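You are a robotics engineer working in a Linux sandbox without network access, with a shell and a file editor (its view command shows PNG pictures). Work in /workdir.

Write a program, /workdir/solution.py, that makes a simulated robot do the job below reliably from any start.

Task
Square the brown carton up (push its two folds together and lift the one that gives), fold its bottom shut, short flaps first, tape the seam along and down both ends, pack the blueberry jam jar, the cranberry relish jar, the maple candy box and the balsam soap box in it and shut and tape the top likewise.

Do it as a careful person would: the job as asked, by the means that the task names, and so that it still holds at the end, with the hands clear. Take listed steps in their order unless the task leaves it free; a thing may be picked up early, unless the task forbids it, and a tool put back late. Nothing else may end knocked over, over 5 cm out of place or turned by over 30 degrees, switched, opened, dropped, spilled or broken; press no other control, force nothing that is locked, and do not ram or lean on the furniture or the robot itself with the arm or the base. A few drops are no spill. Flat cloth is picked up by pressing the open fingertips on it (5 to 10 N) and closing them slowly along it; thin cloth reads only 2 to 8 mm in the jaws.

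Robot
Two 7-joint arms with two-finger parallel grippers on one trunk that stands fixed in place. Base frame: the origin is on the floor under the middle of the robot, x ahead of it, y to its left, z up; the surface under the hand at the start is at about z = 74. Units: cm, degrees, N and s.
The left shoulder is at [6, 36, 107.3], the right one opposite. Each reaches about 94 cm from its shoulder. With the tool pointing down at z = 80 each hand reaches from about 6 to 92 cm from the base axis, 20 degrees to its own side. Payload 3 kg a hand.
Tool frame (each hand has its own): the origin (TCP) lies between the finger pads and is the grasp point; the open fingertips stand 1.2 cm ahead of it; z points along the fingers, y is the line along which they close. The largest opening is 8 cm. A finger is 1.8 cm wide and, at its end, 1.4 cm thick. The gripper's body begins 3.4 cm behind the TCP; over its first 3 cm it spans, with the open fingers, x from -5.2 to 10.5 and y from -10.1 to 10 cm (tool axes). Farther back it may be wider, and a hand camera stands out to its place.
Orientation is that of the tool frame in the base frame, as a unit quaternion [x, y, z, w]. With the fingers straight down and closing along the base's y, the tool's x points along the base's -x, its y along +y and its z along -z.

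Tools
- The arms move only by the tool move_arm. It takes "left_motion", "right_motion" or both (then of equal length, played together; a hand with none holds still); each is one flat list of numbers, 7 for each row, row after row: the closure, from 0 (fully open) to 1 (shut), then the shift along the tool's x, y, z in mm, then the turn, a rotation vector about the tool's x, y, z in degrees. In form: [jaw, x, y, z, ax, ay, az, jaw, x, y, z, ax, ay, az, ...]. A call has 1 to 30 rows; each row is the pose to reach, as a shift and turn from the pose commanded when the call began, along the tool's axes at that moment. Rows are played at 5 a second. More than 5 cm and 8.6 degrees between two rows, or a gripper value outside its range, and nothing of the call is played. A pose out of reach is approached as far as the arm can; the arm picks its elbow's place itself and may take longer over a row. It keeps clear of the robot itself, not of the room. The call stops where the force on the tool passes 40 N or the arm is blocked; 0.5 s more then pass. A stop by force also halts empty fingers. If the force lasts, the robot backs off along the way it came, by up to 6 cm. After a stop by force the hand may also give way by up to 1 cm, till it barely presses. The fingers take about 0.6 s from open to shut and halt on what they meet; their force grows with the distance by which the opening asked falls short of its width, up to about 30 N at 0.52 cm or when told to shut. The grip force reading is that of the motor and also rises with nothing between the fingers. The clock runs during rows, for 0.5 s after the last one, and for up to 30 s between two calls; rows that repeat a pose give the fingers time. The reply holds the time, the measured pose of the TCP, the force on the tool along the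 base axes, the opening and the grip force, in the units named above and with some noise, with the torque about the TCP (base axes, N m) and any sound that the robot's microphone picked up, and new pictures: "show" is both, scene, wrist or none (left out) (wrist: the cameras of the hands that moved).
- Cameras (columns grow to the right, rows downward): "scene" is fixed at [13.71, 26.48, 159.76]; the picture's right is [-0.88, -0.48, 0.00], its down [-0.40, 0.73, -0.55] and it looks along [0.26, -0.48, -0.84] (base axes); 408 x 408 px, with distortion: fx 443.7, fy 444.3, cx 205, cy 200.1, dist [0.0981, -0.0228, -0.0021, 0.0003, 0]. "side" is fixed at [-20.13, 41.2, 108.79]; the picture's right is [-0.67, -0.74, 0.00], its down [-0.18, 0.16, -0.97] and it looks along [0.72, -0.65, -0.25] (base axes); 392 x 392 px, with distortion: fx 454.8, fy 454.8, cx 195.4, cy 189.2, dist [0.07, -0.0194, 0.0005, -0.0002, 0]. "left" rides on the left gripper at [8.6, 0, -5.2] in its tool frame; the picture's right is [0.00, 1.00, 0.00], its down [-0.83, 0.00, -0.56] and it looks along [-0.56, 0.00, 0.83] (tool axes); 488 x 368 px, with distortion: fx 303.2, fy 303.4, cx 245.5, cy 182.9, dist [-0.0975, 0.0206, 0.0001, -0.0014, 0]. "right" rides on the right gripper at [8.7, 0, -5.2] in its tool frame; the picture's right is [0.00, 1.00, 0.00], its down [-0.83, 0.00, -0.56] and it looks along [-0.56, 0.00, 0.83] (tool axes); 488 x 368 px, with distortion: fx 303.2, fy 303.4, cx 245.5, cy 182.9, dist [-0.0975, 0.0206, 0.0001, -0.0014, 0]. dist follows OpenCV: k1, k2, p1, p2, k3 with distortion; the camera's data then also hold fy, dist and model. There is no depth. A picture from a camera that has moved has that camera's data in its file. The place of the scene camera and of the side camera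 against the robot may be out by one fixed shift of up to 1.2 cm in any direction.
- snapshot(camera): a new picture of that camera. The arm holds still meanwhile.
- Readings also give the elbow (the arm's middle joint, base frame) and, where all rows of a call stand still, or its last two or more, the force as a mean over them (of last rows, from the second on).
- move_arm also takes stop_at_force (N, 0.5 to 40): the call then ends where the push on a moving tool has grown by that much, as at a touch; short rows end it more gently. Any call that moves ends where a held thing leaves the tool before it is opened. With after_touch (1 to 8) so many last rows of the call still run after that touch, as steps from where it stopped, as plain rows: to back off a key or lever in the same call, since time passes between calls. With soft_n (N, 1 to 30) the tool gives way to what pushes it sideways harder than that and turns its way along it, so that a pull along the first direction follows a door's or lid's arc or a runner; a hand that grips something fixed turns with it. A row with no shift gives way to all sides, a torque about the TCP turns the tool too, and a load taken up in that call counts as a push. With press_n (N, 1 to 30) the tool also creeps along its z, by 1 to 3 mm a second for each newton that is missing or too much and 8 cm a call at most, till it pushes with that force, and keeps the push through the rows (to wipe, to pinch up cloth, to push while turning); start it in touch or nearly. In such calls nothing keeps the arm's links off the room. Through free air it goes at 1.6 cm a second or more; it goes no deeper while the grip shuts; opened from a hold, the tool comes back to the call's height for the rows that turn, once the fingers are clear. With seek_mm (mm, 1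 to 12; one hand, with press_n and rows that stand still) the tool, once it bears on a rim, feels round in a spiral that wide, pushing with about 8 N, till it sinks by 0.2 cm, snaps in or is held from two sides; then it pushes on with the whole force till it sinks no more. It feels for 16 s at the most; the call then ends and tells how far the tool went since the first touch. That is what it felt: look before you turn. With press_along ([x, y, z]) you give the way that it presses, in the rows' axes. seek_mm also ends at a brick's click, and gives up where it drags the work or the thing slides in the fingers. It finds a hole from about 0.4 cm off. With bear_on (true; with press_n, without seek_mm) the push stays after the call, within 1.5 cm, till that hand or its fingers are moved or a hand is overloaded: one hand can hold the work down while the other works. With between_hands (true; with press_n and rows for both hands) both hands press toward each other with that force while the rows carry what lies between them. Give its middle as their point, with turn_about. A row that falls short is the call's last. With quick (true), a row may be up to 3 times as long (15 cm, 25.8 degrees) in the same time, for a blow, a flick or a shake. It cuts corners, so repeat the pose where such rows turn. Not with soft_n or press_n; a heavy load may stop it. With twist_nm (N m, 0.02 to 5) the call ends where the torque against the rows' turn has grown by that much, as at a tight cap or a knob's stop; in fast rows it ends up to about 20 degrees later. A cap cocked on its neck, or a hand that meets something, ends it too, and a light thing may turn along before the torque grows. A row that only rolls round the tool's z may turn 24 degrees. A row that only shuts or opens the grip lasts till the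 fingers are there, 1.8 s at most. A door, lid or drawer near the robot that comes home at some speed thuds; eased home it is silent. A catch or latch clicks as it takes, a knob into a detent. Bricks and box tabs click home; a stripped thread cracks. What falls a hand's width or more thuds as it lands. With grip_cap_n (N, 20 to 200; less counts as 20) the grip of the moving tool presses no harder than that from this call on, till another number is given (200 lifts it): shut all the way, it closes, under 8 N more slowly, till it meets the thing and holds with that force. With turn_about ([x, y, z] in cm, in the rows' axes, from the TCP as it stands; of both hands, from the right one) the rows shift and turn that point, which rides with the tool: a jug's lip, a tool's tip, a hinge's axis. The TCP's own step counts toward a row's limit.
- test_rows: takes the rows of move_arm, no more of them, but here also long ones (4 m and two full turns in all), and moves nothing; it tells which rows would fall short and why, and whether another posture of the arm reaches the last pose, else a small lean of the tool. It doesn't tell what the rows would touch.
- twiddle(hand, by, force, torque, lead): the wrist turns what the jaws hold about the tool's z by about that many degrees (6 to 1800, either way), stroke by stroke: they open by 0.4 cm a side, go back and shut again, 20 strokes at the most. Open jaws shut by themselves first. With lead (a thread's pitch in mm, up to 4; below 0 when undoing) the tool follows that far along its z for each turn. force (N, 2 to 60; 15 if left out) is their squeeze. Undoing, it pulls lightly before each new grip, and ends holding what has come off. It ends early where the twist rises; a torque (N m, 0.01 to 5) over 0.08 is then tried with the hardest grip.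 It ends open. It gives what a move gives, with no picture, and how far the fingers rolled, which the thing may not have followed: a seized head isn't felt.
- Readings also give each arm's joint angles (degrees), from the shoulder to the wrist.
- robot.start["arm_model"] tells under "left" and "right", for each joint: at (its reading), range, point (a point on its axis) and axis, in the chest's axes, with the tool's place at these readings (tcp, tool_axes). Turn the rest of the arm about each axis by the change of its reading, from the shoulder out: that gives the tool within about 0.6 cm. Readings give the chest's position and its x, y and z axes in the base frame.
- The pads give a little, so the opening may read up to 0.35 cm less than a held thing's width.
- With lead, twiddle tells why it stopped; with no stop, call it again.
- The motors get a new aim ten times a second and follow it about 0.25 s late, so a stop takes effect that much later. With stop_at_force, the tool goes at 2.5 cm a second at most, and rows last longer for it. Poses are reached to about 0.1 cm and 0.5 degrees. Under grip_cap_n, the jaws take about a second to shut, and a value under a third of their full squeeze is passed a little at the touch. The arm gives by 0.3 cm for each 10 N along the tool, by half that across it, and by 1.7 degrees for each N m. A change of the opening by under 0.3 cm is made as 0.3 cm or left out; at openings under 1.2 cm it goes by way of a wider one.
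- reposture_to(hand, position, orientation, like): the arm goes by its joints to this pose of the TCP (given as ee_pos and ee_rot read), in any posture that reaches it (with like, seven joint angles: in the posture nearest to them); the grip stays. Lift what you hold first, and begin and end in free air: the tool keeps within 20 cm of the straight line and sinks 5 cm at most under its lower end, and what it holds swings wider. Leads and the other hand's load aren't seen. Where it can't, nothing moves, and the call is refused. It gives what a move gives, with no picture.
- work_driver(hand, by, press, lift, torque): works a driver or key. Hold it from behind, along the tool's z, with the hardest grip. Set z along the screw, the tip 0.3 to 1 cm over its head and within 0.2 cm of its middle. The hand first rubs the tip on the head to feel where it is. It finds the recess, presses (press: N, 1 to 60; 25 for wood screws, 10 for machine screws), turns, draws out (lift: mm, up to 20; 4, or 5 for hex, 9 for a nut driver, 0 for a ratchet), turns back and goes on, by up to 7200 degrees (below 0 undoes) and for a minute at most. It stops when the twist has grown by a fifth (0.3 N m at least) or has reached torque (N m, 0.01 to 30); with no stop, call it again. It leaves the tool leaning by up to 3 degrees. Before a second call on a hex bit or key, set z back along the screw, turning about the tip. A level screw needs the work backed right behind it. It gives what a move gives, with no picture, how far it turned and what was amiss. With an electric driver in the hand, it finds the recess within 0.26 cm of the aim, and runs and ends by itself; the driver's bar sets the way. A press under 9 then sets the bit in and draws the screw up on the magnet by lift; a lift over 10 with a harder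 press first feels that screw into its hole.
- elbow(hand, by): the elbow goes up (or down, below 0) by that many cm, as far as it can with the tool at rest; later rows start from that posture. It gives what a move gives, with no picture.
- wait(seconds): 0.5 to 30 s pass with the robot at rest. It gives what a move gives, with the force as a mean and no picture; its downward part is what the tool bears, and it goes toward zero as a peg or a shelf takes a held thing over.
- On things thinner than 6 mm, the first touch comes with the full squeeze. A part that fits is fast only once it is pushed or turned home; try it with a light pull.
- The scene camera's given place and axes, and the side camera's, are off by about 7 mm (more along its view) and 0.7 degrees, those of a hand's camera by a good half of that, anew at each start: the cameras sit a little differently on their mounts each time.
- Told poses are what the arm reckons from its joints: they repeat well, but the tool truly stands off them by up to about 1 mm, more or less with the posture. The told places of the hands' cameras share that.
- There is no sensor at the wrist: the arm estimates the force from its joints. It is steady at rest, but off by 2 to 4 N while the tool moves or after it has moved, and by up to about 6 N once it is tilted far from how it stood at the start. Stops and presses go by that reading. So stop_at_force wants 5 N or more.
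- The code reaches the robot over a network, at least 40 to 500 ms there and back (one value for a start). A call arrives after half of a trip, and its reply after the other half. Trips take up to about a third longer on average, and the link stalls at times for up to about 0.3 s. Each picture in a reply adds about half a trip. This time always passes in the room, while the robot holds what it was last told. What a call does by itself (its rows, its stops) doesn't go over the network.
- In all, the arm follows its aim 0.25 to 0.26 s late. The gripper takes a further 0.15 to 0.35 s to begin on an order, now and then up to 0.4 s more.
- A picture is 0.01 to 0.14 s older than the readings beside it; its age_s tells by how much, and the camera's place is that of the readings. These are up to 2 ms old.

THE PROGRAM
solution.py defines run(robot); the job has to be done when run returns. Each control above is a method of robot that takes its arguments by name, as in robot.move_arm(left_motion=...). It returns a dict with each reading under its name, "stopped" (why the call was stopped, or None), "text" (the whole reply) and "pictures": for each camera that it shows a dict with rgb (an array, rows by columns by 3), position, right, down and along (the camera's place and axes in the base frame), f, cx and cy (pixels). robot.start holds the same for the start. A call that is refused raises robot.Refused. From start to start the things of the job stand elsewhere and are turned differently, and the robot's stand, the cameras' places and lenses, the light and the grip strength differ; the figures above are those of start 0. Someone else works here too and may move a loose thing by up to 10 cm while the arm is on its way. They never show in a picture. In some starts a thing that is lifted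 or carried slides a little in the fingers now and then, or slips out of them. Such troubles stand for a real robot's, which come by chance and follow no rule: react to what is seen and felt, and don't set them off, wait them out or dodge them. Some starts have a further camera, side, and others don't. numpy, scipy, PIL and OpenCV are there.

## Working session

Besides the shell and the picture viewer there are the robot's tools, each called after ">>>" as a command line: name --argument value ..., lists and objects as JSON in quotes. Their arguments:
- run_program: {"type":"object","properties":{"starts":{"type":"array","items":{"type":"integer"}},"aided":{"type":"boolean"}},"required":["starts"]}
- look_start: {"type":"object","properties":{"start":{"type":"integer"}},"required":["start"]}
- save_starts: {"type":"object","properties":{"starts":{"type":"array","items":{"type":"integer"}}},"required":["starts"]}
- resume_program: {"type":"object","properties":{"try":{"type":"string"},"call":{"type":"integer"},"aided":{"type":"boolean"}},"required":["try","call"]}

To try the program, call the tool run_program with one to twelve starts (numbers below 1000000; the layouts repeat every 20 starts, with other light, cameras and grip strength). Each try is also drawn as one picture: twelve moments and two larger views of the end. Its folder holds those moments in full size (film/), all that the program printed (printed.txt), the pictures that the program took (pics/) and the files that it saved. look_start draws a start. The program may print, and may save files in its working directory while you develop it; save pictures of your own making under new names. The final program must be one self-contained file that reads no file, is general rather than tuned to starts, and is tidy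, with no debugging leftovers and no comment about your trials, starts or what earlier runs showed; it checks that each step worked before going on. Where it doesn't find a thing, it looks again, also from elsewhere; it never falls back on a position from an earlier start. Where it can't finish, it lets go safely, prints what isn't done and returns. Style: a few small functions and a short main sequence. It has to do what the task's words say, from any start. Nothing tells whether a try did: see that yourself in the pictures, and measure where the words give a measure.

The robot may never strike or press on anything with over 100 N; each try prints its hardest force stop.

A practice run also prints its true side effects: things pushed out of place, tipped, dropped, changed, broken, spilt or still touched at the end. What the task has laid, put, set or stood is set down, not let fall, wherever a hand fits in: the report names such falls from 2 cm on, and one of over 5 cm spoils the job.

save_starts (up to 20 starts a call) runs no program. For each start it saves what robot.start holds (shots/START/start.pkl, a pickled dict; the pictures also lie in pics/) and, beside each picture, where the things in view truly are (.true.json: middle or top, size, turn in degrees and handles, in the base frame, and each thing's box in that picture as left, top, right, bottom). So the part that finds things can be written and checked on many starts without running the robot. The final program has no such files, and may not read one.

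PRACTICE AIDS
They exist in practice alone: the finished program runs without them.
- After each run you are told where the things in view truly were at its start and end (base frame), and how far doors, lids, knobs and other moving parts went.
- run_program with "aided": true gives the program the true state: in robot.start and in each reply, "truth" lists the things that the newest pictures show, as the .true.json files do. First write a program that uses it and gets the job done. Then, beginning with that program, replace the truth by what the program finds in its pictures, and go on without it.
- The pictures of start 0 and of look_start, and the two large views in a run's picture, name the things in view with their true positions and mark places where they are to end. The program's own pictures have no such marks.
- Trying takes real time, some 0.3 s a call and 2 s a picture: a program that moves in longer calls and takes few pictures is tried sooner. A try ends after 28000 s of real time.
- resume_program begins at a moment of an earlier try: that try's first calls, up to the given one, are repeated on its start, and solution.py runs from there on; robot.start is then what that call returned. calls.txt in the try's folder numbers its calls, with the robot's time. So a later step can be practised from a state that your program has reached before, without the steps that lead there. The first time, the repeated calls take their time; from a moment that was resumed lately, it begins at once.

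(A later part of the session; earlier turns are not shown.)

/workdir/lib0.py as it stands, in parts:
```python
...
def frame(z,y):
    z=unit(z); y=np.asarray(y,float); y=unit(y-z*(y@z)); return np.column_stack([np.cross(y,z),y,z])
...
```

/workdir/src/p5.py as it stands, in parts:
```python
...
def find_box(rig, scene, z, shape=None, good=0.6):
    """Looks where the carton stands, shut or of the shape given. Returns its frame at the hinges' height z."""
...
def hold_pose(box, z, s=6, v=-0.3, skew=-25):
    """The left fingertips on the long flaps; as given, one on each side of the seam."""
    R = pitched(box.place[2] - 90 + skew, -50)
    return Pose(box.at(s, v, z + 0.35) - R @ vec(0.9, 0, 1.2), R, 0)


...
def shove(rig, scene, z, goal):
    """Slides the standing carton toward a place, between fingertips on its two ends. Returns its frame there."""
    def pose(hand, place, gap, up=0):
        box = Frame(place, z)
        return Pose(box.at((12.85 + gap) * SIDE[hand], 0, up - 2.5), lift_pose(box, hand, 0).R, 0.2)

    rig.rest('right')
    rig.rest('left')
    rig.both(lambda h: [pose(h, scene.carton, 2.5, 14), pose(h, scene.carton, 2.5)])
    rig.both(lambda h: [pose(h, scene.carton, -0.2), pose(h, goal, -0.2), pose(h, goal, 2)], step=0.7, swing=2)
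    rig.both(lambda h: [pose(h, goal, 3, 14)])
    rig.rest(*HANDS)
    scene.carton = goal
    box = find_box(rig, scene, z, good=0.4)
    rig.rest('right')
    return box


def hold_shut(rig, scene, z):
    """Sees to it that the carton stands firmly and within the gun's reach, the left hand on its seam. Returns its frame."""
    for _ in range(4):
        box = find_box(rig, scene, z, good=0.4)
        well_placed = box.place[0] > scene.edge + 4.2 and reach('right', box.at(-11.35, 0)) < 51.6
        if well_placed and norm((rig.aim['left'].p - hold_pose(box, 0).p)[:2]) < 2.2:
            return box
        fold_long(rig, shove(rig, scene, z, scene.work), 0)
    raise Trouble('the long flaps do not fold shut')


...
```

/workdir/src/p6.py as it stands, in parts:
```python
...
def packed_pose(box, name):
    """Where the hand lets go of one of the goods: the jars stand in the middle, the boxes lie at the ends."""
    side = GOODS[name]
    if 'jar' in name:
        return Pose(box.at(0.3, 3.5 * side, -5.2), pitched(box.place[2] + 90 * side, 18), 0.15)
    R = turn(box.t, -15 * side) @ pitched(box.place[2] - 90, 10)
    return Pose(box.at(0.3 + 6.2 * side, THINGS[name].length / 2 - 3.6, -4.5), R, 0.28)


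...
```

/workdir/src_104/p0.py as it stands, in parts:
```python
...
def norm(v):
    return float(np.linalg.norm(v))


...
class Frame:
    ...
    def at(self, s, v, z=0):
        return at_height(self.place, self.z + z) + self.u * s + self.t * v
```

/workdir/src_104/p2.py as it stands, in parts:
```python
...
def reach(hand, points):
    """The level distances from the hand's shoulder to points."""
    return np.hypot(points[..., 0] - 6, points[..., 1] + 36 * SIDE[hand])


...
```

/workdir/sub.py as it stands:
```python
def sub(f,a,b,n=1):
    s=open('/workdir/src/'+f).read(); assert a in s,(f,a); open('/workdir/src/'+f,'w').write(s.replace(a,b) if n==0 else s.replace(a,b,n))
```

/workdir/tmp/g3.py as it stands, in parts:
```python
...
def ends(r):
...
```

```bash
cd /workdir; for s in 606 666 686 706; do echo == $s; grep -E "^edge|^depth|locate|shoved|long |!|lim " runs/107_start$s/log.txt | grep -v -E "heard" | sed -E 's/ (ba|fr|le|ri)[a-z]+=-?[0-9]+//g; s/  +/ /g' | cut -c1-170 | tail -n +1 | awk 'NR<=2 || NR>5'; done | head -150
```

```text
== 606
edge 42.5 work [ 48. -30.7 -118.98 0. ] {'left': array([0.07, 0.05, 0. ]), 'right': array([ 0.29, -0.42, 0. ])}
 !28 move_arm in ['put_aside', 'rest'] left hand out of reach, : row 3 (row 3: the arm is stretched; short by 1.3 cm and 0.0 degrees)
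#106 locate [ 55.95 -17.74 -90.38 -5.27] 0.96 tilt 90 ([55.9, -16.9, 92.1], -90.0)
#116 locate [ 48.06 -30.79 -117.08 -2.31] 0.7 tilt 90 ([47.9, -30.5, 92.1], -118.0)
#138 long True [ 2.8 1.8 15.8]
#140 locate [ 48.68 -30.44 -111.04 0. ] 0.67 tilt 90 ([48.5, -30.6, 92.2], -112.0)
#180 locate [ 48.87 -29.76 -111.03 0. ] 0.69 tilt 90 ([48.7, -29.9, 92.1], -111.0)
#188 locate [ 48.91 -29.74 -110.47 0. ] 0.69 tilt 90 ([48.7, -29.9, 92.1], -111.0)
#206 locate [ 48. -25.15 -118.93 0. ] 0.68 tilt 90 ([47.9, -25.3, 74.8], -118.0)
#221 locate [ 47.99 -25.35 -119.85 0. ] 0.54 tilt 90 ([47.9, -25.3, 74.8], -119.0)
#240 locate [ 47.99 -25.35 -119.86 0. ] 0.53 tilt 90 ([47.9, -25.3, 74.8], -119.0)
#260 locate [ 48. -25.33 -119.9 0. ] 0.52 tilt 90 ([47.9, -25.3, 74.8], -119.0)
#280 locate [ 47.98 -25.51 -120.11 0. ] 0.54 tilt 90 ([47.8, -25.5, 74.8], -119.0)
#299 locate [ 47.99 -25.55 -120.27 0. ] 0.53 tilt 90 ([47.8, -25.5, 74.8], -119.0)
#326 long True [ 4.3 1.2 16.2]
#328 locate [ 48.21 -25.61 -119.67 0. ] 0.58 tilt 90 ([48.1, -25.7, 74.8], -120.0)
#340 locate [ 45.77 -29.57 -116.86 0. ] 0.51 tilt 90 ([45.6, -29.6, 74.8], -117.0)
#342 shoved [ 45.77 -29.57 -116.86 0. ]
#349 long True [ 3.9 0.4 15.8]
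#351 locate [ 45.82 -29.53 -117.33 0. ] 0.58 tilt 90 ([45.7, -29.6, 74.8], -117.0)
#363 locate [ 45.59 -29.61 -116.11 0. ] 0.5 tilt 90 ([45.5, -29.6, 74.8], -116.0)
#365 shoved [ 45.59 -29.61 -116.11 0. ]
#372 long True [ 4.3 0.8 16.5]
#374 locate [ 45.48 -29.61 -115.59 0. ] 0.6 tilt 90 ([45.4, -29.6, 74.8], -116.0)
#386 locate [ 45.58 -29.63 -116.93 0. ] 0.49 tilt 90 ([45.4, -29.7, 74.8], -116.0)
#388 shoved [ 45.58 -29.63 -116.93 0. ]
#395 long True [ 4.2 1. 16.3]
#397 locate [ 45.49 -29.63 -115.18 0. ] 0.6 tilt 90 ([45.5, -29.6, 74.8], -115.0)
#409 locate [ 45.79 -29.66 -116.32 0. ] 0.51 tilt 90 ([45.6, -29.7, 74.8], -116.0)
#411 shoved [ 45.79 -29.66 -116.32 0. ]
#418 long True [ 4.2 1. 16.6]
STOP the long flaps do not fold shut ['run:1572', 'seal_top:1441', 'seal:1299', 'again:779', 'lay_tape:1245', 'hold_shut:1184']
== 666
edge 42.5 work [ 48. -30.7 -118.98 0. ] {'left': array([-0.08, -0.07, 0. ]), 'right': array([ 0.09, -0.22, 0. ])}
 !28 move_arm in ['put_aside', 'rest'] left hand out of reach, : row 3 (row 3: the arm is stretched; short by 1.2 cm and 0.0 degrees)
depth {'left': array([-0.08, -0.07, 0. ]), 'right': array([ 0.09, -0.22, 0. ])}
#103 locate [ 55.94 -18.08 -95.24 0. ] 0.75 tilt 0 ([51.1, -16.6, 81.8], -96.0)
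#116 locate [ 56.03 -17.91 -87.39 -7.3 ] 0.98 tilt 90 ([56.0, -17.0, 92.1], -88.0)
#126 locate [ 48.07 -30.74 -118.51 -1.78] 0.65 tilt 90 ([47.9, -30.6, 92.1], -119.0)
#148 long True [-1.9 0.7 15.7]
#150 locate [ 48.31 -30.8 -113.86 0. ] 0.65 tilt 90 ([48.2, -31.1, 92.1], -114.0)
#191 locate [ 48.74 -29.76 -113. 0. ] 0.7 tilt 90 ([48.6, -30.1, 92.1], -114.0)
#199 locate [ 48.77 -29.74 -113.17 0. ] 0.69 tilt 90 ([48.6, -30.1, 92.1], -114.0)
#217 locate [ 48.18 -25.16 -118.4 0. ] 0.7 tilt 90 ([48.1, -25.5, 74.8], -118.0)
#232 locate [ 48.26 -25.02 -119.1 0. ] 0.59 tilt 90 ([48.1, -25.3, 74.8], -118.0)
#251 locate [ 48.25 -25.02 -119.07 0. ] 0.59 tilt 90 ([48.1, -25.3, 74.8], -118.0)
#271 locate [ 48.27 -25.02 -119.27 0. ] 0.59 tilt 90 ([48.1, -25.3, 74.8], -118.0)
 !281 move_arm in ['put_in', 'carry'] stopped in row 5 (left hand): the held thing left the tool
 !284 move_arm in ['carry', 'rest'] left hand out of reach, : row 3 (row 3: the arm is stretched; short by 3.7 cm and 0.0 degrees)
#287 locate [ 48.23 -25.04 -119.01 0. ] 0.59 tilt 90 ([48.1, -25.3, 74.8], -118.0)
#307 locate [ 48.22 -25.07 -119.25 0. ] 0.58 tilt 90 ([48.1, -25.3, 74.8], -118.0)
#326 locate [ 48.22 -25.07 -119.32 0. ] 0.59 tilt 90 ([48.1, -25.3, 74.8], -118.0)
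#353 long True [-2.7 0.3 19.2]
#355 locate [ 48.3 -25.13 -118.67 0. ] 0.64 tilt 90 ([48.2, -25.3, 74.8], -118.0)
#367 locate [ 45.83 -29.67 -116.53 0. ] 0.52 tilt 90 ([45.7, -29.7, 74.8], -117.0)
#369 shoved [ 45.83 -29.67 -116.53 0. ]
#376 long True [-3.2 -1.1 17.8]
#378 locate [ 45.89 -29.52 -116.51 0. ] 0.57 tilt 90 ([45.8, -29.7, 74.8], -116.0)
#390 locate [ 45.85 -29.54 -116.31 0. ] 0.52 tilt 90 ([45.8, -29.7, 74.8], -116.0)
#392 shoved [ 45.85 -29.54 -116.31 0. ]
#399 long True [-1.9 -1.3 15.7]
#401 locate [ 45.86 -29.53 -116.53 0. ] 0.56 tilt 90 ([45.8, -29.6, 74.8], -116.0)
#413 locate [ 45.97 -29.53 -115.96 0. ] 0.52 tilt 90 ([45.8, -29.7, 74.8], -116.0)
#415 shoved [ 45.97 -29.53 -115.96 0. ]
#422 long True [-1.2 -0.3 15. ]
#424 locate [ 46. -29.52 -116.06 0. ] 0.56 tilt 90 ([45.9, -29.6, 74.8], -115.0)
#436 locate [ 45.83 -29.57 -115.63 0. ] 0.51 tilt 90 ([45.8, -29.7, 74.8], -116.0)
#438 shoved [ 45.83 -29.57 -115.63 0. ]
#445 long True [-1.3 0.2 18. ]
STOP the long flaps do not fold shut ['run:1572', 'seal_top:1441', 'seal:1299', 'again:779', 'lay_tape:1245', 'hold_shut:1184']
== 686
edge 41.5 work [ 47. -29.7 -117.58 0. ] {'left': array([0.15, 0.24, 0. ]), 'right': array([0.17, 0.01, 0. ])}
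 !60 move_arm in ['view_sheet', 'rest'] left hand out of reach, : row 3 (row 3: the arm is stretched; short by 3.3 cm and 0.0 degrees)
#100 locate [ 47.05 -29.55 -117. -0.13] 0.66 tilt 90 ([46.9, -29.5, 92.1], -117.0)
#122 long True [-1.4 -0.1 18. ]
#124 locate [ 47.05 -29.51 -112.98 0. ] 0.65 tilt 89 ([46.8, -29.9, 92.1], -114.0)
#166 locate [ 47.72 -28.52 -111.97 0. ] 0.68 tilt 90 ([47.5, -28.9, 92.1], -113.0)
#174 locate [ 47.7 -28.51 -111.94 0. ] 0.67 tilt 90 ([47.5, -28.9, 92.1], -113.0)
#192 locate [ 48.75 -25.82 -116.84 0. ] 0.72 tilt 90 ([48.5, -26.2, 74.8], -116.0)
#207 locate [ 48.78 -25.66 -118.01 0. ] 0.63 tilt 90 ([48.6, -26.0, 74.8], -117.0)
#226 locate [ 48.76 -25.64 -117.93 0. ] 0.63 tilt 90 ([48.6, -26.0, 74.8], -117.0)
#246 locate [ 48.75 -25.63 -117.95 0. ] 0.64 tilt 90 ([48.6, -26.0, 74.8], -117.0)
#266 locate [ 48.67 -25.84 -117.75 0. ] 0.66 tilt 90 ([48.6, -26.1, 74.8], -117.0)
#285 locate [ 48.73 -25.78 -118.27 0. ] 0.62 tilt 90 ([48.6, -26.1, 74.8], -117.0)
#312 long True [-1.2 -0.4 20.6]
#314 locate [ 48.77 -25.89 -117.67 0. ] 0.62 tilt 90 ([48.7, -26.2, 74.8], -117.0)
#326 locate [ 46.91 -29.43 -115.99 0. ] 0.56 tilt 90 ([46.8, -29.7, 74.8], -115.0)
#328 shoved [ 46.91 -29.43 -115.99 0. ]
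#335 long True [-0.8 0.1 18.6]
#337 locate [ 47.05 -29.4 -115.71 0. ] 0.61 tilt 90 ([46.9, -29.6, 74.8], -115.0)
 lim 355 left j7=120 shift_hold
 lim 356 left j7=119 hold_down
 lim 357 left j7=119 hold_down
 lim 359 left j7=118 shift_hold
 lim 360 left j7=118 hold_down
 lim 361 left j7=119 hold_down
#376 locate [ 47. -29.41 -115.49 0. ] 0.64 tilt 90 ([46.9, -29.6, 74.8], -115.0)
== 706
edge 42.5 work [ 48. -30.7 -118.98 0. ] {'left': array([-0.46, -0.19, 0. ]), 'right': array([ 0.35, -0.18, 0. ])}
 !76 move_arm in ['view_sheet', 'rest'] left hand out of reach, : row 3 (row 3: the arm is stretched; short by 3.3 cm and 0.0 degrees)
#116 locate [ 47.95 -30.76 -118.93 1.47] 0.66 tilt 90 ([47.9, -30.9, 92.1], -120.0)
#138 long True [-0.8 2.6 17.3]
#140 locate [ 48.03 -30.57 -114.2 0. ] 0.66 tilt 90 ([47.8, -30.9, 92.1], -115.0)
#181 locate [ 48.87 -29.5 -112.15 0. ] 0.71 tilt 90 ([48.7, -29.9, 92.1], -113.0)
#189 locate [ 48.88 -29.49 -111.9 0. ] 0.69 tilt 90 ([48.7, -29.9, 92.1], -113.0)
#207 locate [ 48.07 -24.96 -117.35 0. ] 0.69 tilt 90 ([47.9, -25.3, 74.8], -117.0)
#222 locate [ 48.26 -24.75 -118.08 0. ] 0.61 tilt 90 ([48.1, -25.1, 74.8], -118.0)
#241 locate [ 48.29 -24.75 -118.3 0. ] 0.62 tilt 90 ([48.1, -25.1, 74.8], -118.0)
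#261 locate [ 48.26 -24.71 -118.18 0. ] 0.62 tilt 90 ([48.1, -25.1, 74.8], -118.0)
#281 locate [ 48.25 -24.79 -117.89 0. ] 0.62 tilt 90 ([48.1, -25.1, 74.8], -118.0)
#300 locate [ 48.27 -24.73 -118.17 0. ] 0.62 tilt 90 ([48.1, -25.1, 74.8], -118.0)
#327 long True [ 1.1 2.5 16.9]
#329 locate [ 48.24 -24.83 -117.69 0. ] 0.59 tilt 90 ([48.1, -25.1, 74.8], -118.0)
#341 locate [ 45.62 -29.31 -116.26 0. ] 0.5 tilt 90 ([45.5, -29.5, 74.8], -117.0)
#343 shoved [ 45.62 -29.31 -116.26 0. ]
#350 long True [ 0.8 3.3 17.2]
#352 locate [ 45.67 -29.24 -116.67 0. ] 0.59 tilt 90 ([45.6, -29.4, 74.8], -116.0)
#364 locate [ 45.45 -29.33 -116.52 0. ] 0.5 tilt 90 ([45.3, -29.6, 74.8], -116.0)
#366 shoved [ 45.45 -29.33 -116.52 0. ]
#373 long True [-1.1 3.7 17.4]
#375 locate [ 45.38 -29.35 -115.84 0. ] 0.57 tilt 90 ([45.3, -29.5, 74.8], -116.0)
#387 locate [ 45.49 -29.29 -115.74 0. ] 0.49 tilt 90 ([45.4, -29.6, 74.8], -116.0)
#389 shoved [ 45.49 -29.29 -115.74 0. ]
#396 long True [ 0.5 2.2 16.3]
#398 locate [ 45.48 -29.4 -115.47 0. ] 0.57 tilt 90 ([45.4, -29.6, 74.8], -115.0)
#410 locate [ 45.58 -29.32 -115.41 0. ] 0.5 tilt 90 ([45.5, -29.6, 74.8], -115.0)
#412 shoved [ 45.58 -29.32 -115.41 0. ]
#419 long True [-0.7 3. 16.4]
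STOP the long flaps do not fold shut ['run:1572', 'seal_top:1441', 'seal:1299', 'again:779', 'lay_tape:1245', 'hold_shut:1184']
```

```bash
cd /workdir; python3 - <<'E'
from sub import sub
sub('p5.py','''    """Sees to it that the carton stands firmly and within the gun's reach, the left hand on its seam. Returns its frame."""
    for _ in range(4):
        box = find_box(rig, scene, z, good=0.4)
        well_placed = box.place[0] > scene.edge + 4.2 and reach('right', box.at(-11.35, 0)) < 51.6
        if well_placed and norm((rig.aim['left'].p - hold_pose(box, 0).p)[:2]) < 2.2:
''','''    """Sees to it that the left hand lies on the seam and the gun can get round the left end. Returns the carton's frame."""
    for _ in range(4):
        box = find_box(rig, scene, z, good=0.4)
        if norm((rig.aim['left'].p - hold_pose(box, 0).p)[:2]) < 2.2 and reach('right', box.at(-11.35, 0)) < 52.6:
''')
sub('p5.py','"""Slides the standing carton toward a place, between fingertips on its two ends. Returns its frame there."""','"""Slides the standing carton lengthwise toward a place, between fingertips on its ends. Returns its new frame."""')
E
./mkf.sh; cp -r src src_108
```

```text
1489 ../solution.py
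f6e9902aa92f01a74e51a4f2285c6a30  ../solution.py
python3.13: No module named pyflakes
```

```bash
cd /workdir; grep -H "'lower'" runs/10[0-7]*/log.txt | cut -c1-200 | head; for s in 107_start606 107_start686 107_start706 104_start120; do grep -A6 "took balsam" runs/$s/log.txt | tail -7| cut -c1-170 | grep -E "balsam"; done
```

```text
runs/100_start426/log.txt:  !339 move_arm in ['put_in', 'lower'] stopped in row 27 (left hand): the force on the tool changed by as much as was asked
runs/102_start414/log.txt:  !251 move_arm in ['lay_down', 'lower'] hardest press of base, trunk or arm so far: 40 N
runs/102_start414/log.txt:  !311 move_arm in ['put_in', 'lower'] hardest press of base, trunk or arm so far: 40 N
runs/102_start414/log.txt:  !331 move_arm in ['put_in', 'lower'] hardest press of base, trunk or arm so far: 40 N
runs/102_start414/log.txt:  !350 move_arm in ['put_in', 'lower'] hardest press of base, trunk or arm so far: 40 N
runs/102_start414/log.txt:  !405 move_arm in ['put_in', 'lower'] hardest press of base, trunk or arm so far: 40 N
runs/102_start414/log.txt:  !474 move_arm in ['lay_down', 'lower'] hardest press of base, trunk or arm so far: 40 N
runs/102_start426/log.txt:  !287 move_arm in ['put_in', 'lower'] stopped in row 27 (left hand): the force on the tool changed by as much as was asked
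runs/102_start441/log.txt:  !174 move_arm in ['lay_down', 'lower'] stopped in row 8 (right hand): the force on the tool changed by as much as was asked
runs/103_start426/log.txt:  !299 move_arm in ['put_in', 'lower'] stopped in row 27 (left hand): the force on the tool changed by as much as was asked
#289 took balsam soap box [ 55.69  18.05 240.46] ([55.7, 18.1, 77.5], 60.0, 0) o 4.8
    ~290 t=742.6 balsam so rel [1.71 0.   3.04] z 92 tilt 29 o 4.8 g 19.0 F [-1.5  0.6  0.5] T [-0.13 -0.13  0.08]
    ~292 t=751.4 balsam so rel [ 0.98 -0.46  5.05] z 81 tilt 0 o 5.77 g 0.0 F [0.8 0.  0.4] T [-0.1   0.14 -0.04]
#295 packed balsam soap box ([49.8, -18.9, 76.2], 145.0, 0)
#275 took balsam soap box [ 55.75  18.04 420.67] ([55.8, 18.1, 77.5], 61.0, 0) o 4.77
    ~276 t=740.7 balsam so rel [ 1.68 -0.04  2.86] z 92 tilt 29 o 4.77 g 16.6 F [-0.3  0.1 -0.4] T [ 0.28 -0.17  0.02]
    ~278 t=749.6 balsam so rel [ 1.12 -0.33  4.93] z 81 tilt 0 o 5.78 g 0.0 F [ 0.2 -0.3  0.9] T [0.07 0.03 0.03]
#281 packed balsam soap box ([50.3, -19.1, 76.2], 148.0, 0)
#290 took balsam soap box [55.65 18.07 60.3 ] ([55.7, 18.0, 77.5], 60.0, 0) o 4.78
    ~291 t=762.3 balsam so rel [1.57 0.03 2.77] z 91 tilt 29 o 4.78 g 17.6 F [ 0.4  1.9 -1.8] T [ 0.18 -0.09 -0.02]
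    ~293 t=771.2 balsam so rel [ 0.75 -0.37  4.7 ] z 81 tilt 0 o 5.78 g 0.0 F [0.3 1.1 0.4] T [ 0.05 -0.07 -0.06]
#296 packed balsam soap box ([50.3, -18.2, 76.2], 148.0, 0)
#297 took balsam soap box [  35.41    9.37 -167.16] ([35.5, 9.5, 77.5], -169.0, 0) o 4.78
    ~298 t=738.7 balsam so rel [1.82 0.06 2.87] z 95 tilt 30 o 4.78 g 21.5 F [ 0.5  0.6 -0.8] T [0.19 0.17 0.18]
    ~301 t=748.7 balsam so rel [ 1.21 -0.36  4.61] z 80 tilt 0 o 5.8 g 0.0 F [0.5 0.6 1.2] T [ 0.14  0.14 -0.01]
#304 packed balsam soap box ([43.0, -17.3, 76.2], -29.0, 0)
```

```bash
cd /workdir; python3 - <<'E'
from sub import sub
sub('p6.py','THINGS[name].length / 2 - 3.6, -4.5)','THINGS[name].length / 2 - 3.6, -4.8)')
E
./mkf.sh; cp src/p6.py src_108/
```

```text
1489 ../solution.py
952cb3755eff00e3f81ba1f459ea2015  ../solution.py
python3.13: No module named pyflakes
```

>>> run_program --starts '[720,721,722,723,724,725,726,727,728,729,730,731]'

```text
start 720: the program ran to its end; ended at 875 s after 377 calls; force stops 0; side effects: none; picture: runs/108_start720/film.png
truly, at the start (base frame, cm): blueberry jam jar middle [52.2, -3.2, 76.8], turned -174.0 degrees; brown carton inside top [38.0, -19.0, 81.8], turned -90.0 degrees; cranberry relish jar middle [48.5, 9.6, 76.8], turned 71.0 degrees; maple candy box middle [40.1, 0.4, 75.5], turned -177.0 degrees; balsam soap box middle [35.4, 9.4, 75.5], turned -167.0 degrees; brown carton back top flap middle [52.4, -34.0, 75.1], turned to 0.0 degrees (shut 90.0, open 0.0); brown carton right top flap middle [52.0, -37.5, 74.4], turned to -0.0 degrees (shut 90.0, open 0.0); brown carton back wall middle [43.0, -34.0, 75.1], turned to 178.0 degrees (shut 90.0, open 0.0); brown carton right wall middle [43.0, -37.5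, 74.4], turned to 2.0 degrees (shut 90.0, open 0.0); carton leaflet middle [77.0, -26.5, 87.3], turned -90.0 degrees; red tape gun middle [44.5, -59.5, 76.9], turned 10.0 degrees; brown carton back bottom flap middle [33.6, -34.0, 75.1], turned to 0.0 degrees (shut 90.0, open 0.0); brown carton right bottom flap middle [34.0, -37.5, 74.4], turned to -0.0 degrees (shut 90.0, open 0.0); brown carton front top flap middle [52.4, -19.0, 74.2], turned to 0.0 degrees (shut 90.0, open 0.0); brown carton left top flap middle [52.0, -15.5, 74.8], turned to 0.0 degrees (shut 90.0, open 0.0); brown carton left wall middle [43.0, -15.5, 74.8], turned to 2.0 degrees (shut 90.0, open 0.0)
truly, at the end (base frame, cm): brown carton middle [49.6, -27.0, 79.7], turned -111.0 degrees; blueberry jam jar middle [39.4, -22.9, 77.1], turned -75.0 degrees; brown carton inside top [42.4, -24.2, 74.8], turned -111.0 degrees; cranberry relish jar middle [45.8, -25.1, 77.1], turned -3.0 degrees; maple candy box middle [38.3, -30.0, 76.2], turned 164.0 degrees; balsam soap box middle [43.2, -16.9, 76.2], turned -28.0 degrees; red tape gun middle [45.4, -59.5, 76.9], turned 10.0 degrees; brown carton right top flap middle [40.1, -30.9, 84.8], turned to 92.0 degrees (shut 90.0, open 0.0); brown carton right wall middle [38.5, -34.4, 79.7], turned to 92.3 degrees (shut 90.0, open 0.0); brown carton front top flap middle [46.0, -25.6, 85.3], turned to 90.4 degrees (shut 90.0, open 0.0); brown carton back top flap middle [39.0, -22.3, 85.3], turned to 90.5 degrees (shut 90.0, open 0.0); brown carton right bottom flap middle [40.1, -30.9, 74.5], turned to 89.7 degrees (shut 90.0, open 0.0)
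truly, parts that move: brown carton back top flap turns from 90 (shut) to 0 (open) degrees: 0 at the start, -161.3 to 90.5 on the way, 90.5 at the end; brown carton right top flap turns from 90 (shut) to 0 (open) degrees: -0 at the start, -163.3 to 155 on the way, 92 at the end; brown carton back wall turns from 90 (shut) to 0 (open) degrees: 178 at the start, 45 to 178 on the way, 87.7 at the end; brown carton right wall turns from 90 (shut) to 0 (open) degrees: 2 at the start, 2 to 135 on the way, 92.3 at the end; brown carton back bottom flap turns from 90 (shut) to 0 (open) degrees: 0 at the start, 0 to 90.4 on the way, 90 at the end; brown carton right bottom flap turns from 90 (shut) to 0 (open) degrees: -0 at the start, -0 to 158.5 on the way, 89.7 at the end; brown carton front top flap turns from 90 (shut) to 0 (open) degrees: 0 at the start, -157.9 to 90.4 on the way, 90.4 at the end; brown carton left top flap turns from 90 (shut) to 0 (open) degrees: 0 at the start, -159.3 to 159.9 on the way, 97.5 at the end
The carton is packed and taped at its bottom and top.

start 721: the program ran to its end; ended at 991 s after 400 calls; force stops 0; side effects: none; picture: runs/108_start721/film.png
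truly, at the start (base frame, cm): brown carton middle [42.3, -18.6, 74.2], turned -62.0 degrees; blueberry jam jar middle [59.3, 10.3, 76.8], turned 61.0 degrees; brown carton inside top [37.9, -20.9, 81.8], turned -62.0 degrees; cranberry relish jar middle [57.9, 22.2, 76.8], turned -40.0 degrees; maple candy box middle [43.4, 9.3, 75.5], turned 104.0 degrees; balsam soap box middle [40.8, 21.1, 75.5], turned 179.0 degrees; brown carton back top flap middle [57.7, -27.4, 75.1], turned to 0.0 degrees (shut 90.0, open 0.0); brown carton back wall middle [49.4, -31.8, 75.1], turned to 178.0 degrees (shut 90.0, open 0.0); brown carton front top flap middle [50.6, -14.2, 74.2], turned to 0.0 degrees (shut 90.0, open 0.0); brown carton left top flap middle [48.6, -11.3, 74.8], turned to 0.0 degrees (shut 90.0, open 0.0); brown carton back bottom flap middle [41.1, -36.3, 75.1], turned to 0.0 degrees (shut 90.0, open 0.0); brown carton left wall middle [40.7, -15.5, 74.8], turned to 2.0 degrees (shut 90.0, open 0.0); brown carton right bottom flap middle [43.1, -39.2, 74.4], turned to -0.0 degrees (shut 90.0, open 0.0); brown carton front bottom flap middle [34.0, -23.0, 74.2], turned to 0.0 degrees (shut 90.0, open 0.0); brown carton left bottom flap middle [32.7, -19.8, 74.8], turned to 0.0 degrees (shut 90.0, open 0.0); red tape gun middle [47.3, -52.2, 76.9], turned 12.0 degrees
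truly, at the end (base frame, cm): brown carton middle [49.4, -27.0, 79.7], turned -111.0 degrees; blueberry jam jar middle [39.2, -22.7, 77.1], turned 164.0 degrees; brown carton inside top [42.3, -24.2, 74.8], turned -111.0 degrees; cranberry relish jar middle [45.7, -25.1, 77.1], turned -129.0 degrees; maple candy box middle [38.0, -29.7, 76.2], turned 163.0 degrees; balsam soap box middle [43.4, -16.8, 76.2], turned 153.0 degrees; red tape gun middle [47.7, -52.2, 76.9], turned 12.0 degrees; brown carton right top flap middle [39.8, -30.8, 84.7], turned to 93.5 degrees (shut 90.0, open 0.0); brown carton right wall middle [38.3, -34.3, 79.7], turned to 92.2 degrees (shut 90.0, open 0.0); brown carton front top flap middle [45.9, -25.6, 85.3], turned to 90.4 degrees (shut 90.0, open 0.0); brown carton back top flap middle [38.9, -22.2, 85.3], turned to 90.5 degrees (shut 90.0, open 0.0); brown carton right bottom flap middle [39.8, -30.8, 74.5], turned to 89.7 degrees (shut 90.0, open 0.0)
truly, parts that move: brown carton back top flap turns from 90 (shut) to 0 (open) degrees: 0 at the start, -163.1 to 90.5 on the way, 90.5 at the end; brown carton back wall turns from 90 (shut) to 0 (open) degrees: 178 at the start, 45 to 178 on the way, 87.8 at the end; brown carton front top flap turns from 90 (shut) to 0 (open) degrees: 0 at the start, -160.9 to 90.5 on the way, 90.4 at the end; brown carton left top flap turns from 90 (shut) to 0 (open) degrees: 0 at the start, -157.8 to 158.2 on the way, 96.4 at the end; brown carton back bottom flap turns from 90 (shut) to 0 (open) degrees: 0 at the start, 0 to 90.4 on the way, 90 at the end; brown carton left wall turns from 90 (shut) to 0 (open) degrees: 2 at the start, 2 to 135 on the way, 92.2 at the end; brown carton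 right bottom flap turns from 90 (shut) to 0 (open) degrees: -0 at the start, -0 to 155.6 on the way, 89.7 at the end; brown carton front bottom flap turns from 90 (shut) to 0 (open) degrees: 0 at the start, 0 to 90.5 on the way, 90 at the end
The carton is packed and taped at its bottom and top.

start 722: the program ran to its end; ended at 758 s after 338 calls; force stops 0; side effects: none; picture: runs/108_start722/film.png
truly, at the start (base frame, cm): brown carton middle [39.1, -18.5, 74.2], turned -86.0 degrees; blueberry jam jar middle [52.7, 1.0, 76.8], turned -85.0 degrees; brown carton inside top [34.2, -18.8, 81.8], turned -86.0 degrees; cranberry relish jar middle [53.7, 10.2, 76.8], turned -114.0 degrees; maple candy box middle [37.0, 1.6, 75.5], turned -63.0 degrees; balsam soap box middle [38.6, 13.9, 75.5], turned 29.0 degrees; brown carton back top flap middle [49.6, -32.7, 75.1], turned to 0.0 degrees (shut 90.0, open 0.0); brown carton right top flap middle [49.5, -36.2, 74.4], turned to -0.0 degrees (shut 90.0, open 0.0); brown carton back wall middle [40.3, -33.4, 75.1], turned to 178.0 degrees (shut 90.0, open 0.0); brown carton right wall middle [40.5, -36.9, 74.4], turned to 2.0 degrees (shut 90.0, open 0.0); brown carton front top flap middle [48.5, -17.7, 74.2], turned to 0.0 degrees (shut 90.0, open 0.0); brown carton left top flap middle [47.8, -14.3, 74.8], turned to 0.0 degrees (shut 90.0, open 0.0); brown carton back bottom flap middle [30.9, -34.1, 75.1], turned to 0.0 degrees (shut 90.0, open 0.0); brown carton left wall middle [38.8, -15.0, 74.8], turned to 2.0 degrees (shut 90.0, open 0.0); carton leaflet middle [74.7, -19.8, 87.3], turned -94.0 degrees; brown carton right bottom flap middle [31.6, -37.6, 74.4], turned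 to -0.0 degrees (shut 90.0, open 0.0)
truly, at the end (base frame, cm): brown carton middle [17.4, 5.0, 86.6], turned -79.0 degrees; blueberry jam jar middle [60.0, 4.1, 76.8], turned -85.0 degrees; brown carton inside top [24.7, 6.4, 91.9], turned -79.0 degrees; cranberry relish jar middle [53.8, 14.5, 76.8], turned -113.0 degrees; maple candy box middle [47.0, 23.8, 75.5], turned -63.0 degrees; balsam soap box middle [36.7, 17.4, 75.5], turned -12.0 degrees; brown carton back bottom flap middle [28.4, 7.8, 92.6], turned to 90.3 degrees (shut 90.0, open 0.0); brown carton back wall middle [32.4, 8.5, 87.2], turned to 87.6 degrees (shut 90.0, open 0.0); brown carton left bottom flap middle [23.5, 14.0, 91.8], turned to 93.9 degrees (shut 90.0, open 0.0); brown carton left wall middle [22.9, 17.7, 86.8], turned to 92.4 degrees (shut 90.0, open 0.0); brown carton front bottom flap middle [20.9, 5.7, 92.3], turned to 90.3 degrees (shut 90.0, open 0.0); brown carton right bottom flap middle [25.9, -0.5, 91.9], turned to 93.5 degrees (shut 90.0, open 0.0); brown carton back top flap middle [32.8, 8.5, 77.9], turned to 0.1 degrees (shut 90.0, open 0.0); brown carton left top flap middle [23.3, 17.7, 77.8], turned to 0.5 degrees (shut 90.0, open 0.0); brown carton right wall middle [27.0, -4.2, 87.0], turned to 92.4 degrees (shut 90.0, open 0.0); red tape gun middle [45.2, -0.6, 76.9], turned -123.0 degrees
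truly, parts that move: brown carton back top flap turns from 90 (shut) to 0 (open) degrees: 0 at the start, 0 to 1.5 on the way, 0.1 at the end; brown carton right top flap turns from 90 (shut) to 0 (open) degrees: -0 at the start, -0.3 to -0 on the way, -0.3 at the end; brown carton back wall turns from 90 (shut) to 0 (open) degrees: 178 at the start, 45 to 178 on the way, 87.6 at the end; brown carton right wall turns from 90 (shut) to 0 (open) degrees: 2 at the start, 2 to 135 on the way, 92.4 at the end; brown carton front top flap turns from 90 (shut) to 0 (open) degrees: 0 at the start, 0 to 2.1 on the way, 1.6 at the end; brown carton left top flap turns from 90 (shut) to 0 (open) degrees: 0 at the start, 0 to 0.5 on the way, 0.5 at the end; brown carton back bottom flap turns from 90 (shut) to 0 (open) degrees: 0 at the start, 0 to 90.4 on the way, 90.3 at the end; brown carton left wall turns from 90 (shut) to 0 (open) degrees: 2 at the start, 2 to 135 on the way, 92.4 at the end
the tape gun slipped; it is taken up again
Stopped: the tape gun cannot be taken up again. Not done: shut and tape its bottom, turn it over, open its top, pack the goods, shut and tape its top, put the tape gun back.

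start 723: the program ran to its end; ended at 580 s after 271 calls; force stops 0; side effects: gift relish was dropped, not set down; cranberry relish jar was let fall 15 cm into its place; picture: runs/108_start723/film.png
truly, at the start (base frame, cm): brown carton middle [37.0, -19.2, 74.2], turned -93.0 degrees; blueberry jam jar middle [50.2, -1.8, 76.8], turned -100.0 degrees; brown carton inside top [32.0, -19.0, 81.8], turned -93.0 degrees; cranberry relish jar middle [47.2, 15.4, 76.8], turned -37.0 degrees; maple candy box middle [37.0, 0.2, 75.5], turned 63.0 degrees; balsam soap box middle [34.6, 12.6, 75.5], turned -128.0 degrees; carton leaflet middle [74.0, -33.3, 87.3], turned -82.0 degrees; brown carton back top flap middle [45.6, -34.7, 75.1], turned to 0.0 degrees (shut 90.0, open 0.0); brown carton front top flap middle [46.3, -19.7, 74.2], turned to 0.0 degrees (shut 90.0, open 0.0); brown carton back wall middle [36.2, -34.2, 75.1], turned to 178.0 degrees (shut 90.0, open 0.0); brown carton left top flap middle [46.1, -16.2, 74.8], turned to 0.0 degrees (shut 90.0, open 0.0); brown carton right wall middle [36.0, -37.7, 74.4], turned to 2.0 degrees (shut 90.0, open 0.0); brown carton left wall middle [37.1, -15.7, 74.8], turned to 2.0 degrees (shut 90.0, open 0.0); red tape gun middle [42.7, -59.9, 76.9], turned 25.0 degrees; brown carton back bottom flap middle [26.8, -33.7, 75.1], turned to 0.0 degrees (shut 90.0, open 0.0); brown carton right bottom flap middle [27.1, -37.3, 74.4], turned to -0.0 degrees (shut 90.0, open 0.0)
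truly, at the end (base frame, cm): brown carton middle [48.8, -26.8, 79.7], turned -111.0 degrees; blueberry jam jar middle [38.3, -22.4, 77.2], turned -4.0 degrees; brown carton inside top [41.6, -24.0, 74.8], turned -111.0 degrees; cranberry relish jar middle [46.5, -2.4, 76.6], turned -24.0 degrees; maple candy box middle [60.1, 7.2, 75.5], turned 63.0 degrees; balsam soap box middle [34.6, 12.6, 75.5], turned -128.0 degrees; brown carton right top flap middle [36.2, -37.7, 85.2], turned to -85.8 degrees (shut 90.0, open 0.0); red tape gun middle [42.9, -59.8, 76.9], turned 25.0 degrees; brown carton front top flap middle [52.3, -28.2, 85.7], turned to -83.4 degrees (shut 90.0, open 0.0); brown carton right wall middle [37.7, -34.2, 79.7], turned to 92.2 degrees (shut 90.0, open 0.0); brown carton left top flap middle [47.3, -9.9, 85.4], turned to -82.9 degrees (shut 90.0, open 0.0); brown carton right bottom flap middle [39.2, -30.7, 74.7], turned to 91.6 degrees (shut 90.0, open 0.0); carton leaflet middle [74.0, -33.3, 87.3], turned -82.0 degrees
truly, parts that move: brown carton back top flap turns from 90 (shut) to 0 (open) degrees: 0 at the start, -162.2 to 1.2 on the way, -85.4 at the end; brown carton front top flap turns from 90 (shut) to 0 (open) degrees: 0 at the start, -158.9 to 1.3 on the way, -83.4 at the end; brown carton back wall turns from 90 (shut) to 0 (open) degrees: 178 at the start, 45 to 178 on the way, 87.8 at the end; brown carton left top flap turns from 90 (shut) to 0 (open) degrees: 0 at the start, -157.7 to 0 on the way, -82.9 at the end; brown carton right wall turns from 90 (shut) to 0 (open) degrees: 2 at the start, 2 to 135 on the way, 92.2 at the end; brown carton left wall turns from 90 (shut) to 0 (open) degrees: 2 at the start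, 2 to 135 on the way, 92.2 at the end; brown carton back bottom flap turns from 90 (shut) to 0 (open) degrees: 0 at the start, 0 to 90.4 on the way, 90.2 at the end; brown carton right bottom flap turns from 90 (shut) to 0 (open) degrees: -0 at the start, -0 to 155.2 on the way, 91.6 at the end
the cranberry relish jar slipped
Stopped: the cranberry relish jar is not to be made out. Not done: pack the goods, shut and tape its top, put the tape gun back.

start 724: the program ran to its end; ended at 899 s after 393 calls; force stops 0; side effects: none; picture: runs/108_start724/film.png
truly, at the start (base frame, cm): brown carton middle [40.5, -11.3, 74.2], turned -101.0 degrees; blueberry jam jar middle [51.6, 14.1, 76.8], turned 64.0 degrees; brown carton inside top [35.6, -10.3, 81.8], turned -101.0 degrees; cranberry relish jar middle [51.6, 25.6, 76.8], turned -179.0 degrees; maple candy box middle [40.8, 9.9, 75.5], turned 135.0 degrees; balsam soap box middle [36.6, 19.6, 75.5], turned -4.0 degrees; carton leaflet middle [72.4, -17.2, 87.3], turned -97.0 degrees; brown carton back top flap middle [46.9, -27.7, 75.1], turned to 0.0 degrees (shut 90.0, open 0.0); brown carton front top flap middle [49.7, -13.0, 74.2], turned to 0.0 degrees (shut 90.0, open 0.0); brown carton left top flap middle [50.0, -9.5, 74.8], turned to 0.0 degrees (shut 90.0, open 0.0); brown carton back wall middle [37.7, -26.0, 75.1], turned to 178.0 degrees (shut 90.0, open 0.0); red tape gun middle [42.4, -49.3, 76.9], turned 12.0 degrees; brown carton left wall middle [41.1, -7.8, 74.8], turned to 2.0 degrees (shut 90.0, open 0.0); brown carton back bottom flap middle [28.5, -24.2, 75.1], turned to 0.0 degrees (shut 90.0, open 0.0); brown carton right bottom flap middle [28.2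, -27.8, 74.4], turned to -0.0 degrees (shut 90.0, open 0.0); brown carton left bottom flap middle [32.3, -6.1, 74.8], turned to 0.0 degrees (shut 90.0, open 0.0)
truly, at the end (base frame, cm): brown carton middle [49.9, -26.7, 79.7], turned -110.0 degrees; blueberry jam jar middle [39.4, -22.7, 77.1], turned 176.0 degrees; brown carton inside top [42.7, -24.0, 74.8], turned -110.0 degrees; cranberry relish jar middle [46.4, -24.9, 77.1], turned 92.0 degrees; maple candy box middle [38.8, -29.5, 76.2], turned 164.0 degrees; balsam soap box middle [43.8, -16.6, 76.2], turned -26.0 degrees; red tape gun middle [42.2, -49.5, 76.9], turned 12.0 degrees; brown carton right top flap middle [40.4, -30.7, 84.8], turned to 91.5 degrees (shut 90.0, open 0.0); brown carton right wall middle [38.9, -34.2, 79.7], turned to 92.3 degrees (shut 90.0, open 0.0); brown carton front top flap middle [46.3, -25.4, 85.3], turned to 90.3 degrees (shut 90.0, open 0.0); brown carton back top flap middle [39.3, -22.1, 85.3], turned to 90.5 degrees (shut 90.0, open 0.0); brown carton right bottom flap middle [40.4, -30.7, 74.5], turned to 89.7 degrees (shut 90.0, open 0.0)
truly, parts that move: brown carton back top flap turns from 90 (shut) to 0 (open) degrees: 0 at the start, -163.5 to 90.5 on the way, 90.5 at the end; brown carton front top flap turns from 90 (shut) to 0 (open) degrees: 0 at the start, -159 to 90.4 on the way, 90.3 at the end; brown carton left top flap turns from 90 (shut) to 0 (open) degrees: 0 at the start, -158.7 to 158.2 on the way, 96.1 at the end; brown carton back wall turns from 90 (shut) to 0 (open) degrees: 178 at the start, 45 to 178 on the way, 87.7 at the end; brown carton left wall turns from 90 (shut) to 0 (open) degrees: 2 at the start, 2 to 135 on the way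, 92.3 at the end; brown carton back bottom flap turns from 90 (shut) to 0 (open) degrees: 0 at the start, 0 to 90.4 on the way, 90 at the end; brown carton right bottom flap turns from 90 (shut) to 0 (open) degrees: -0 at the start, -0.1 to 155.2 on the way, 89.7 at the end; brown carton left bottom flap turns from 90 (shut) to 0 (open) degrees: 0 at the start, -0.2 to 152.4 on the way, 89.7 at the end
the tape gun slipped; it is taken up again
The carton is packed and taped at its bottom and top.

start 725: the program ran to its end; ended at 925 s after 351 calls; force stops 0; side effects: none; picture: runs/108_start725/film.png
truly, at the start (base frame, cm): brown carton middle [44.5, -11.2, 74.2], turned -97.0 degrees; blueberry jam jar middle [49.2, 14.5, 76.8], turned 161.0 degrees; brown carton inside top [39.5, -10.6, 81.8], turned -97.0 degrees; cranberry relish jar middle [54.5, 26.2, 76.8], turned -32.0 degrees; maple candy box middle [31.3, 10.1, 75.5], turned 90.0 degrees; balsam soap box middle [37.1, 24.2, 75.5], turned 124.0 degrees; carton leaflet middle [74.6, -16.4, 87.3], turned -97.0 degrees; brown carton back top flap middle [52.0, -27.2, 75.1], turned to 0.0 degrees (shut 90.0, open 0.0); brown carton right top flap middle [51.2, -30.7, 74.4], turned to -0.0 degrees (shut 90.0, open 0.0); brown carton front top flap middle [53.8, -12.3, 74.2], turned to 0.0 degrees (shut 90.0, open 0.0); brown carton left top flap middle [53.8, -8.8, 74.8], turned to 0.0 degrees (shut 90.0, open 0.0); brown carton back wall middle [42.7, -26.1, 75.1], turned to 178.0 degrees (shut 90.0, open 0.0); brown carton right wall middle [42.3, -29.6, 74.4], turned to 2.0 degrees (shut 90.0, open 0.0); brown carton left wall middle [44.9, -7.7, 74.8], turned to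 2.0 degrees (shut 90.0, open 0.0); brown carton back bottom flap middle [33.4, -25.0, 75.1], turned to 0.0 degrees (shut 90.0, open 0.0); brown carton right bottom flap middle [33.3, -28.5, 74.4], turned to -0.0 degrees (shut 90.0, open 0.0)
truly, at the end (base frame, cm): brown carton middle [49.7, -26.4, 79.7], turned -112.0 degrees; blueberry jam jar middle [39.1, -22.0, 77.1], turned -93.0 degrees; brown carton inside top [42.5, -23.6, 74.8], turned -112.0 degrees; cranberry relish jar middle [45.7, -24.3, 77.1], turned -123.0 degrees; maple candy box middle [38.4, -29.1, 76.2], turned 162.0 degrees; balsam soap box middle [43.6, -16.4, 76.2], turned 152.0 degrees; red tape gun middle [41.6, -50.3, 76.9], turned 8.0 degrees; brown carton right top flap middle [40.0, -30.2, 84.8], turned to 91.4 degrees (shut 90.0, open 0.0); brown carton right wall middle [38.5, -33.7, 79.7], turned to 92.2 degrees (shut 90.0, open 0.0); brown carton front top flap middle [46.1, -25.0, 85.3], turned to 90.3 degrees (shut 90.0, open 0.0); brown carton back top flap middle [39.1, -21.6, 85.3], turned to 90.5 degrees (shut 90.0, open 0.0)
truly, parts that move: brown carton back top flap turns from 90 (shut) to 0 (open) degrees: 0 at the start, -163.5 to 90.5 on the way, 90.5 at the end; brown carton right top flap turns from 90 (shut) to 0 (open) degrees: -0 at the start, -163.3 to 151.8 on the way, 91.4 at the end; brown carton front top flap turns from 90 (shut) to 0 (open) degrees: 0 at the start, -158.9 to 90.4 on the way, 90.3 at the end; brown carton left top flap turns from 90 (shut) to 0 (open) degrees: 0 at the start, -160 to 157.1 on the way, 94.7 at the end; brown carton back wall turns from 90 (shut) to 0 (open) degrees: 178 at the start, 45 to 178 on the way, 87.8 at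 the end; brown carton right wall turns from 90 (shut) to 0 (open) degrees: 2 at the start, 2 to 135 on the way, 92.2 at the end; brown carton left wall turns from 90 (shut) to 0 (open) degrees: 2 at the start, 2 to 135 on the way, 92.2 at the end; brown carton back bottom flap turns from 90 (shut) to 0 (open) degrees: 0 at the start, 0 to 90.4 on the way, 90 at the end
The carton is packed and taped at its bottom and top.

start 726: the program ran to its end; ended at 940 s after 368 calls; force stops 0; side effects: none; picture: runs/108_start726/film.png
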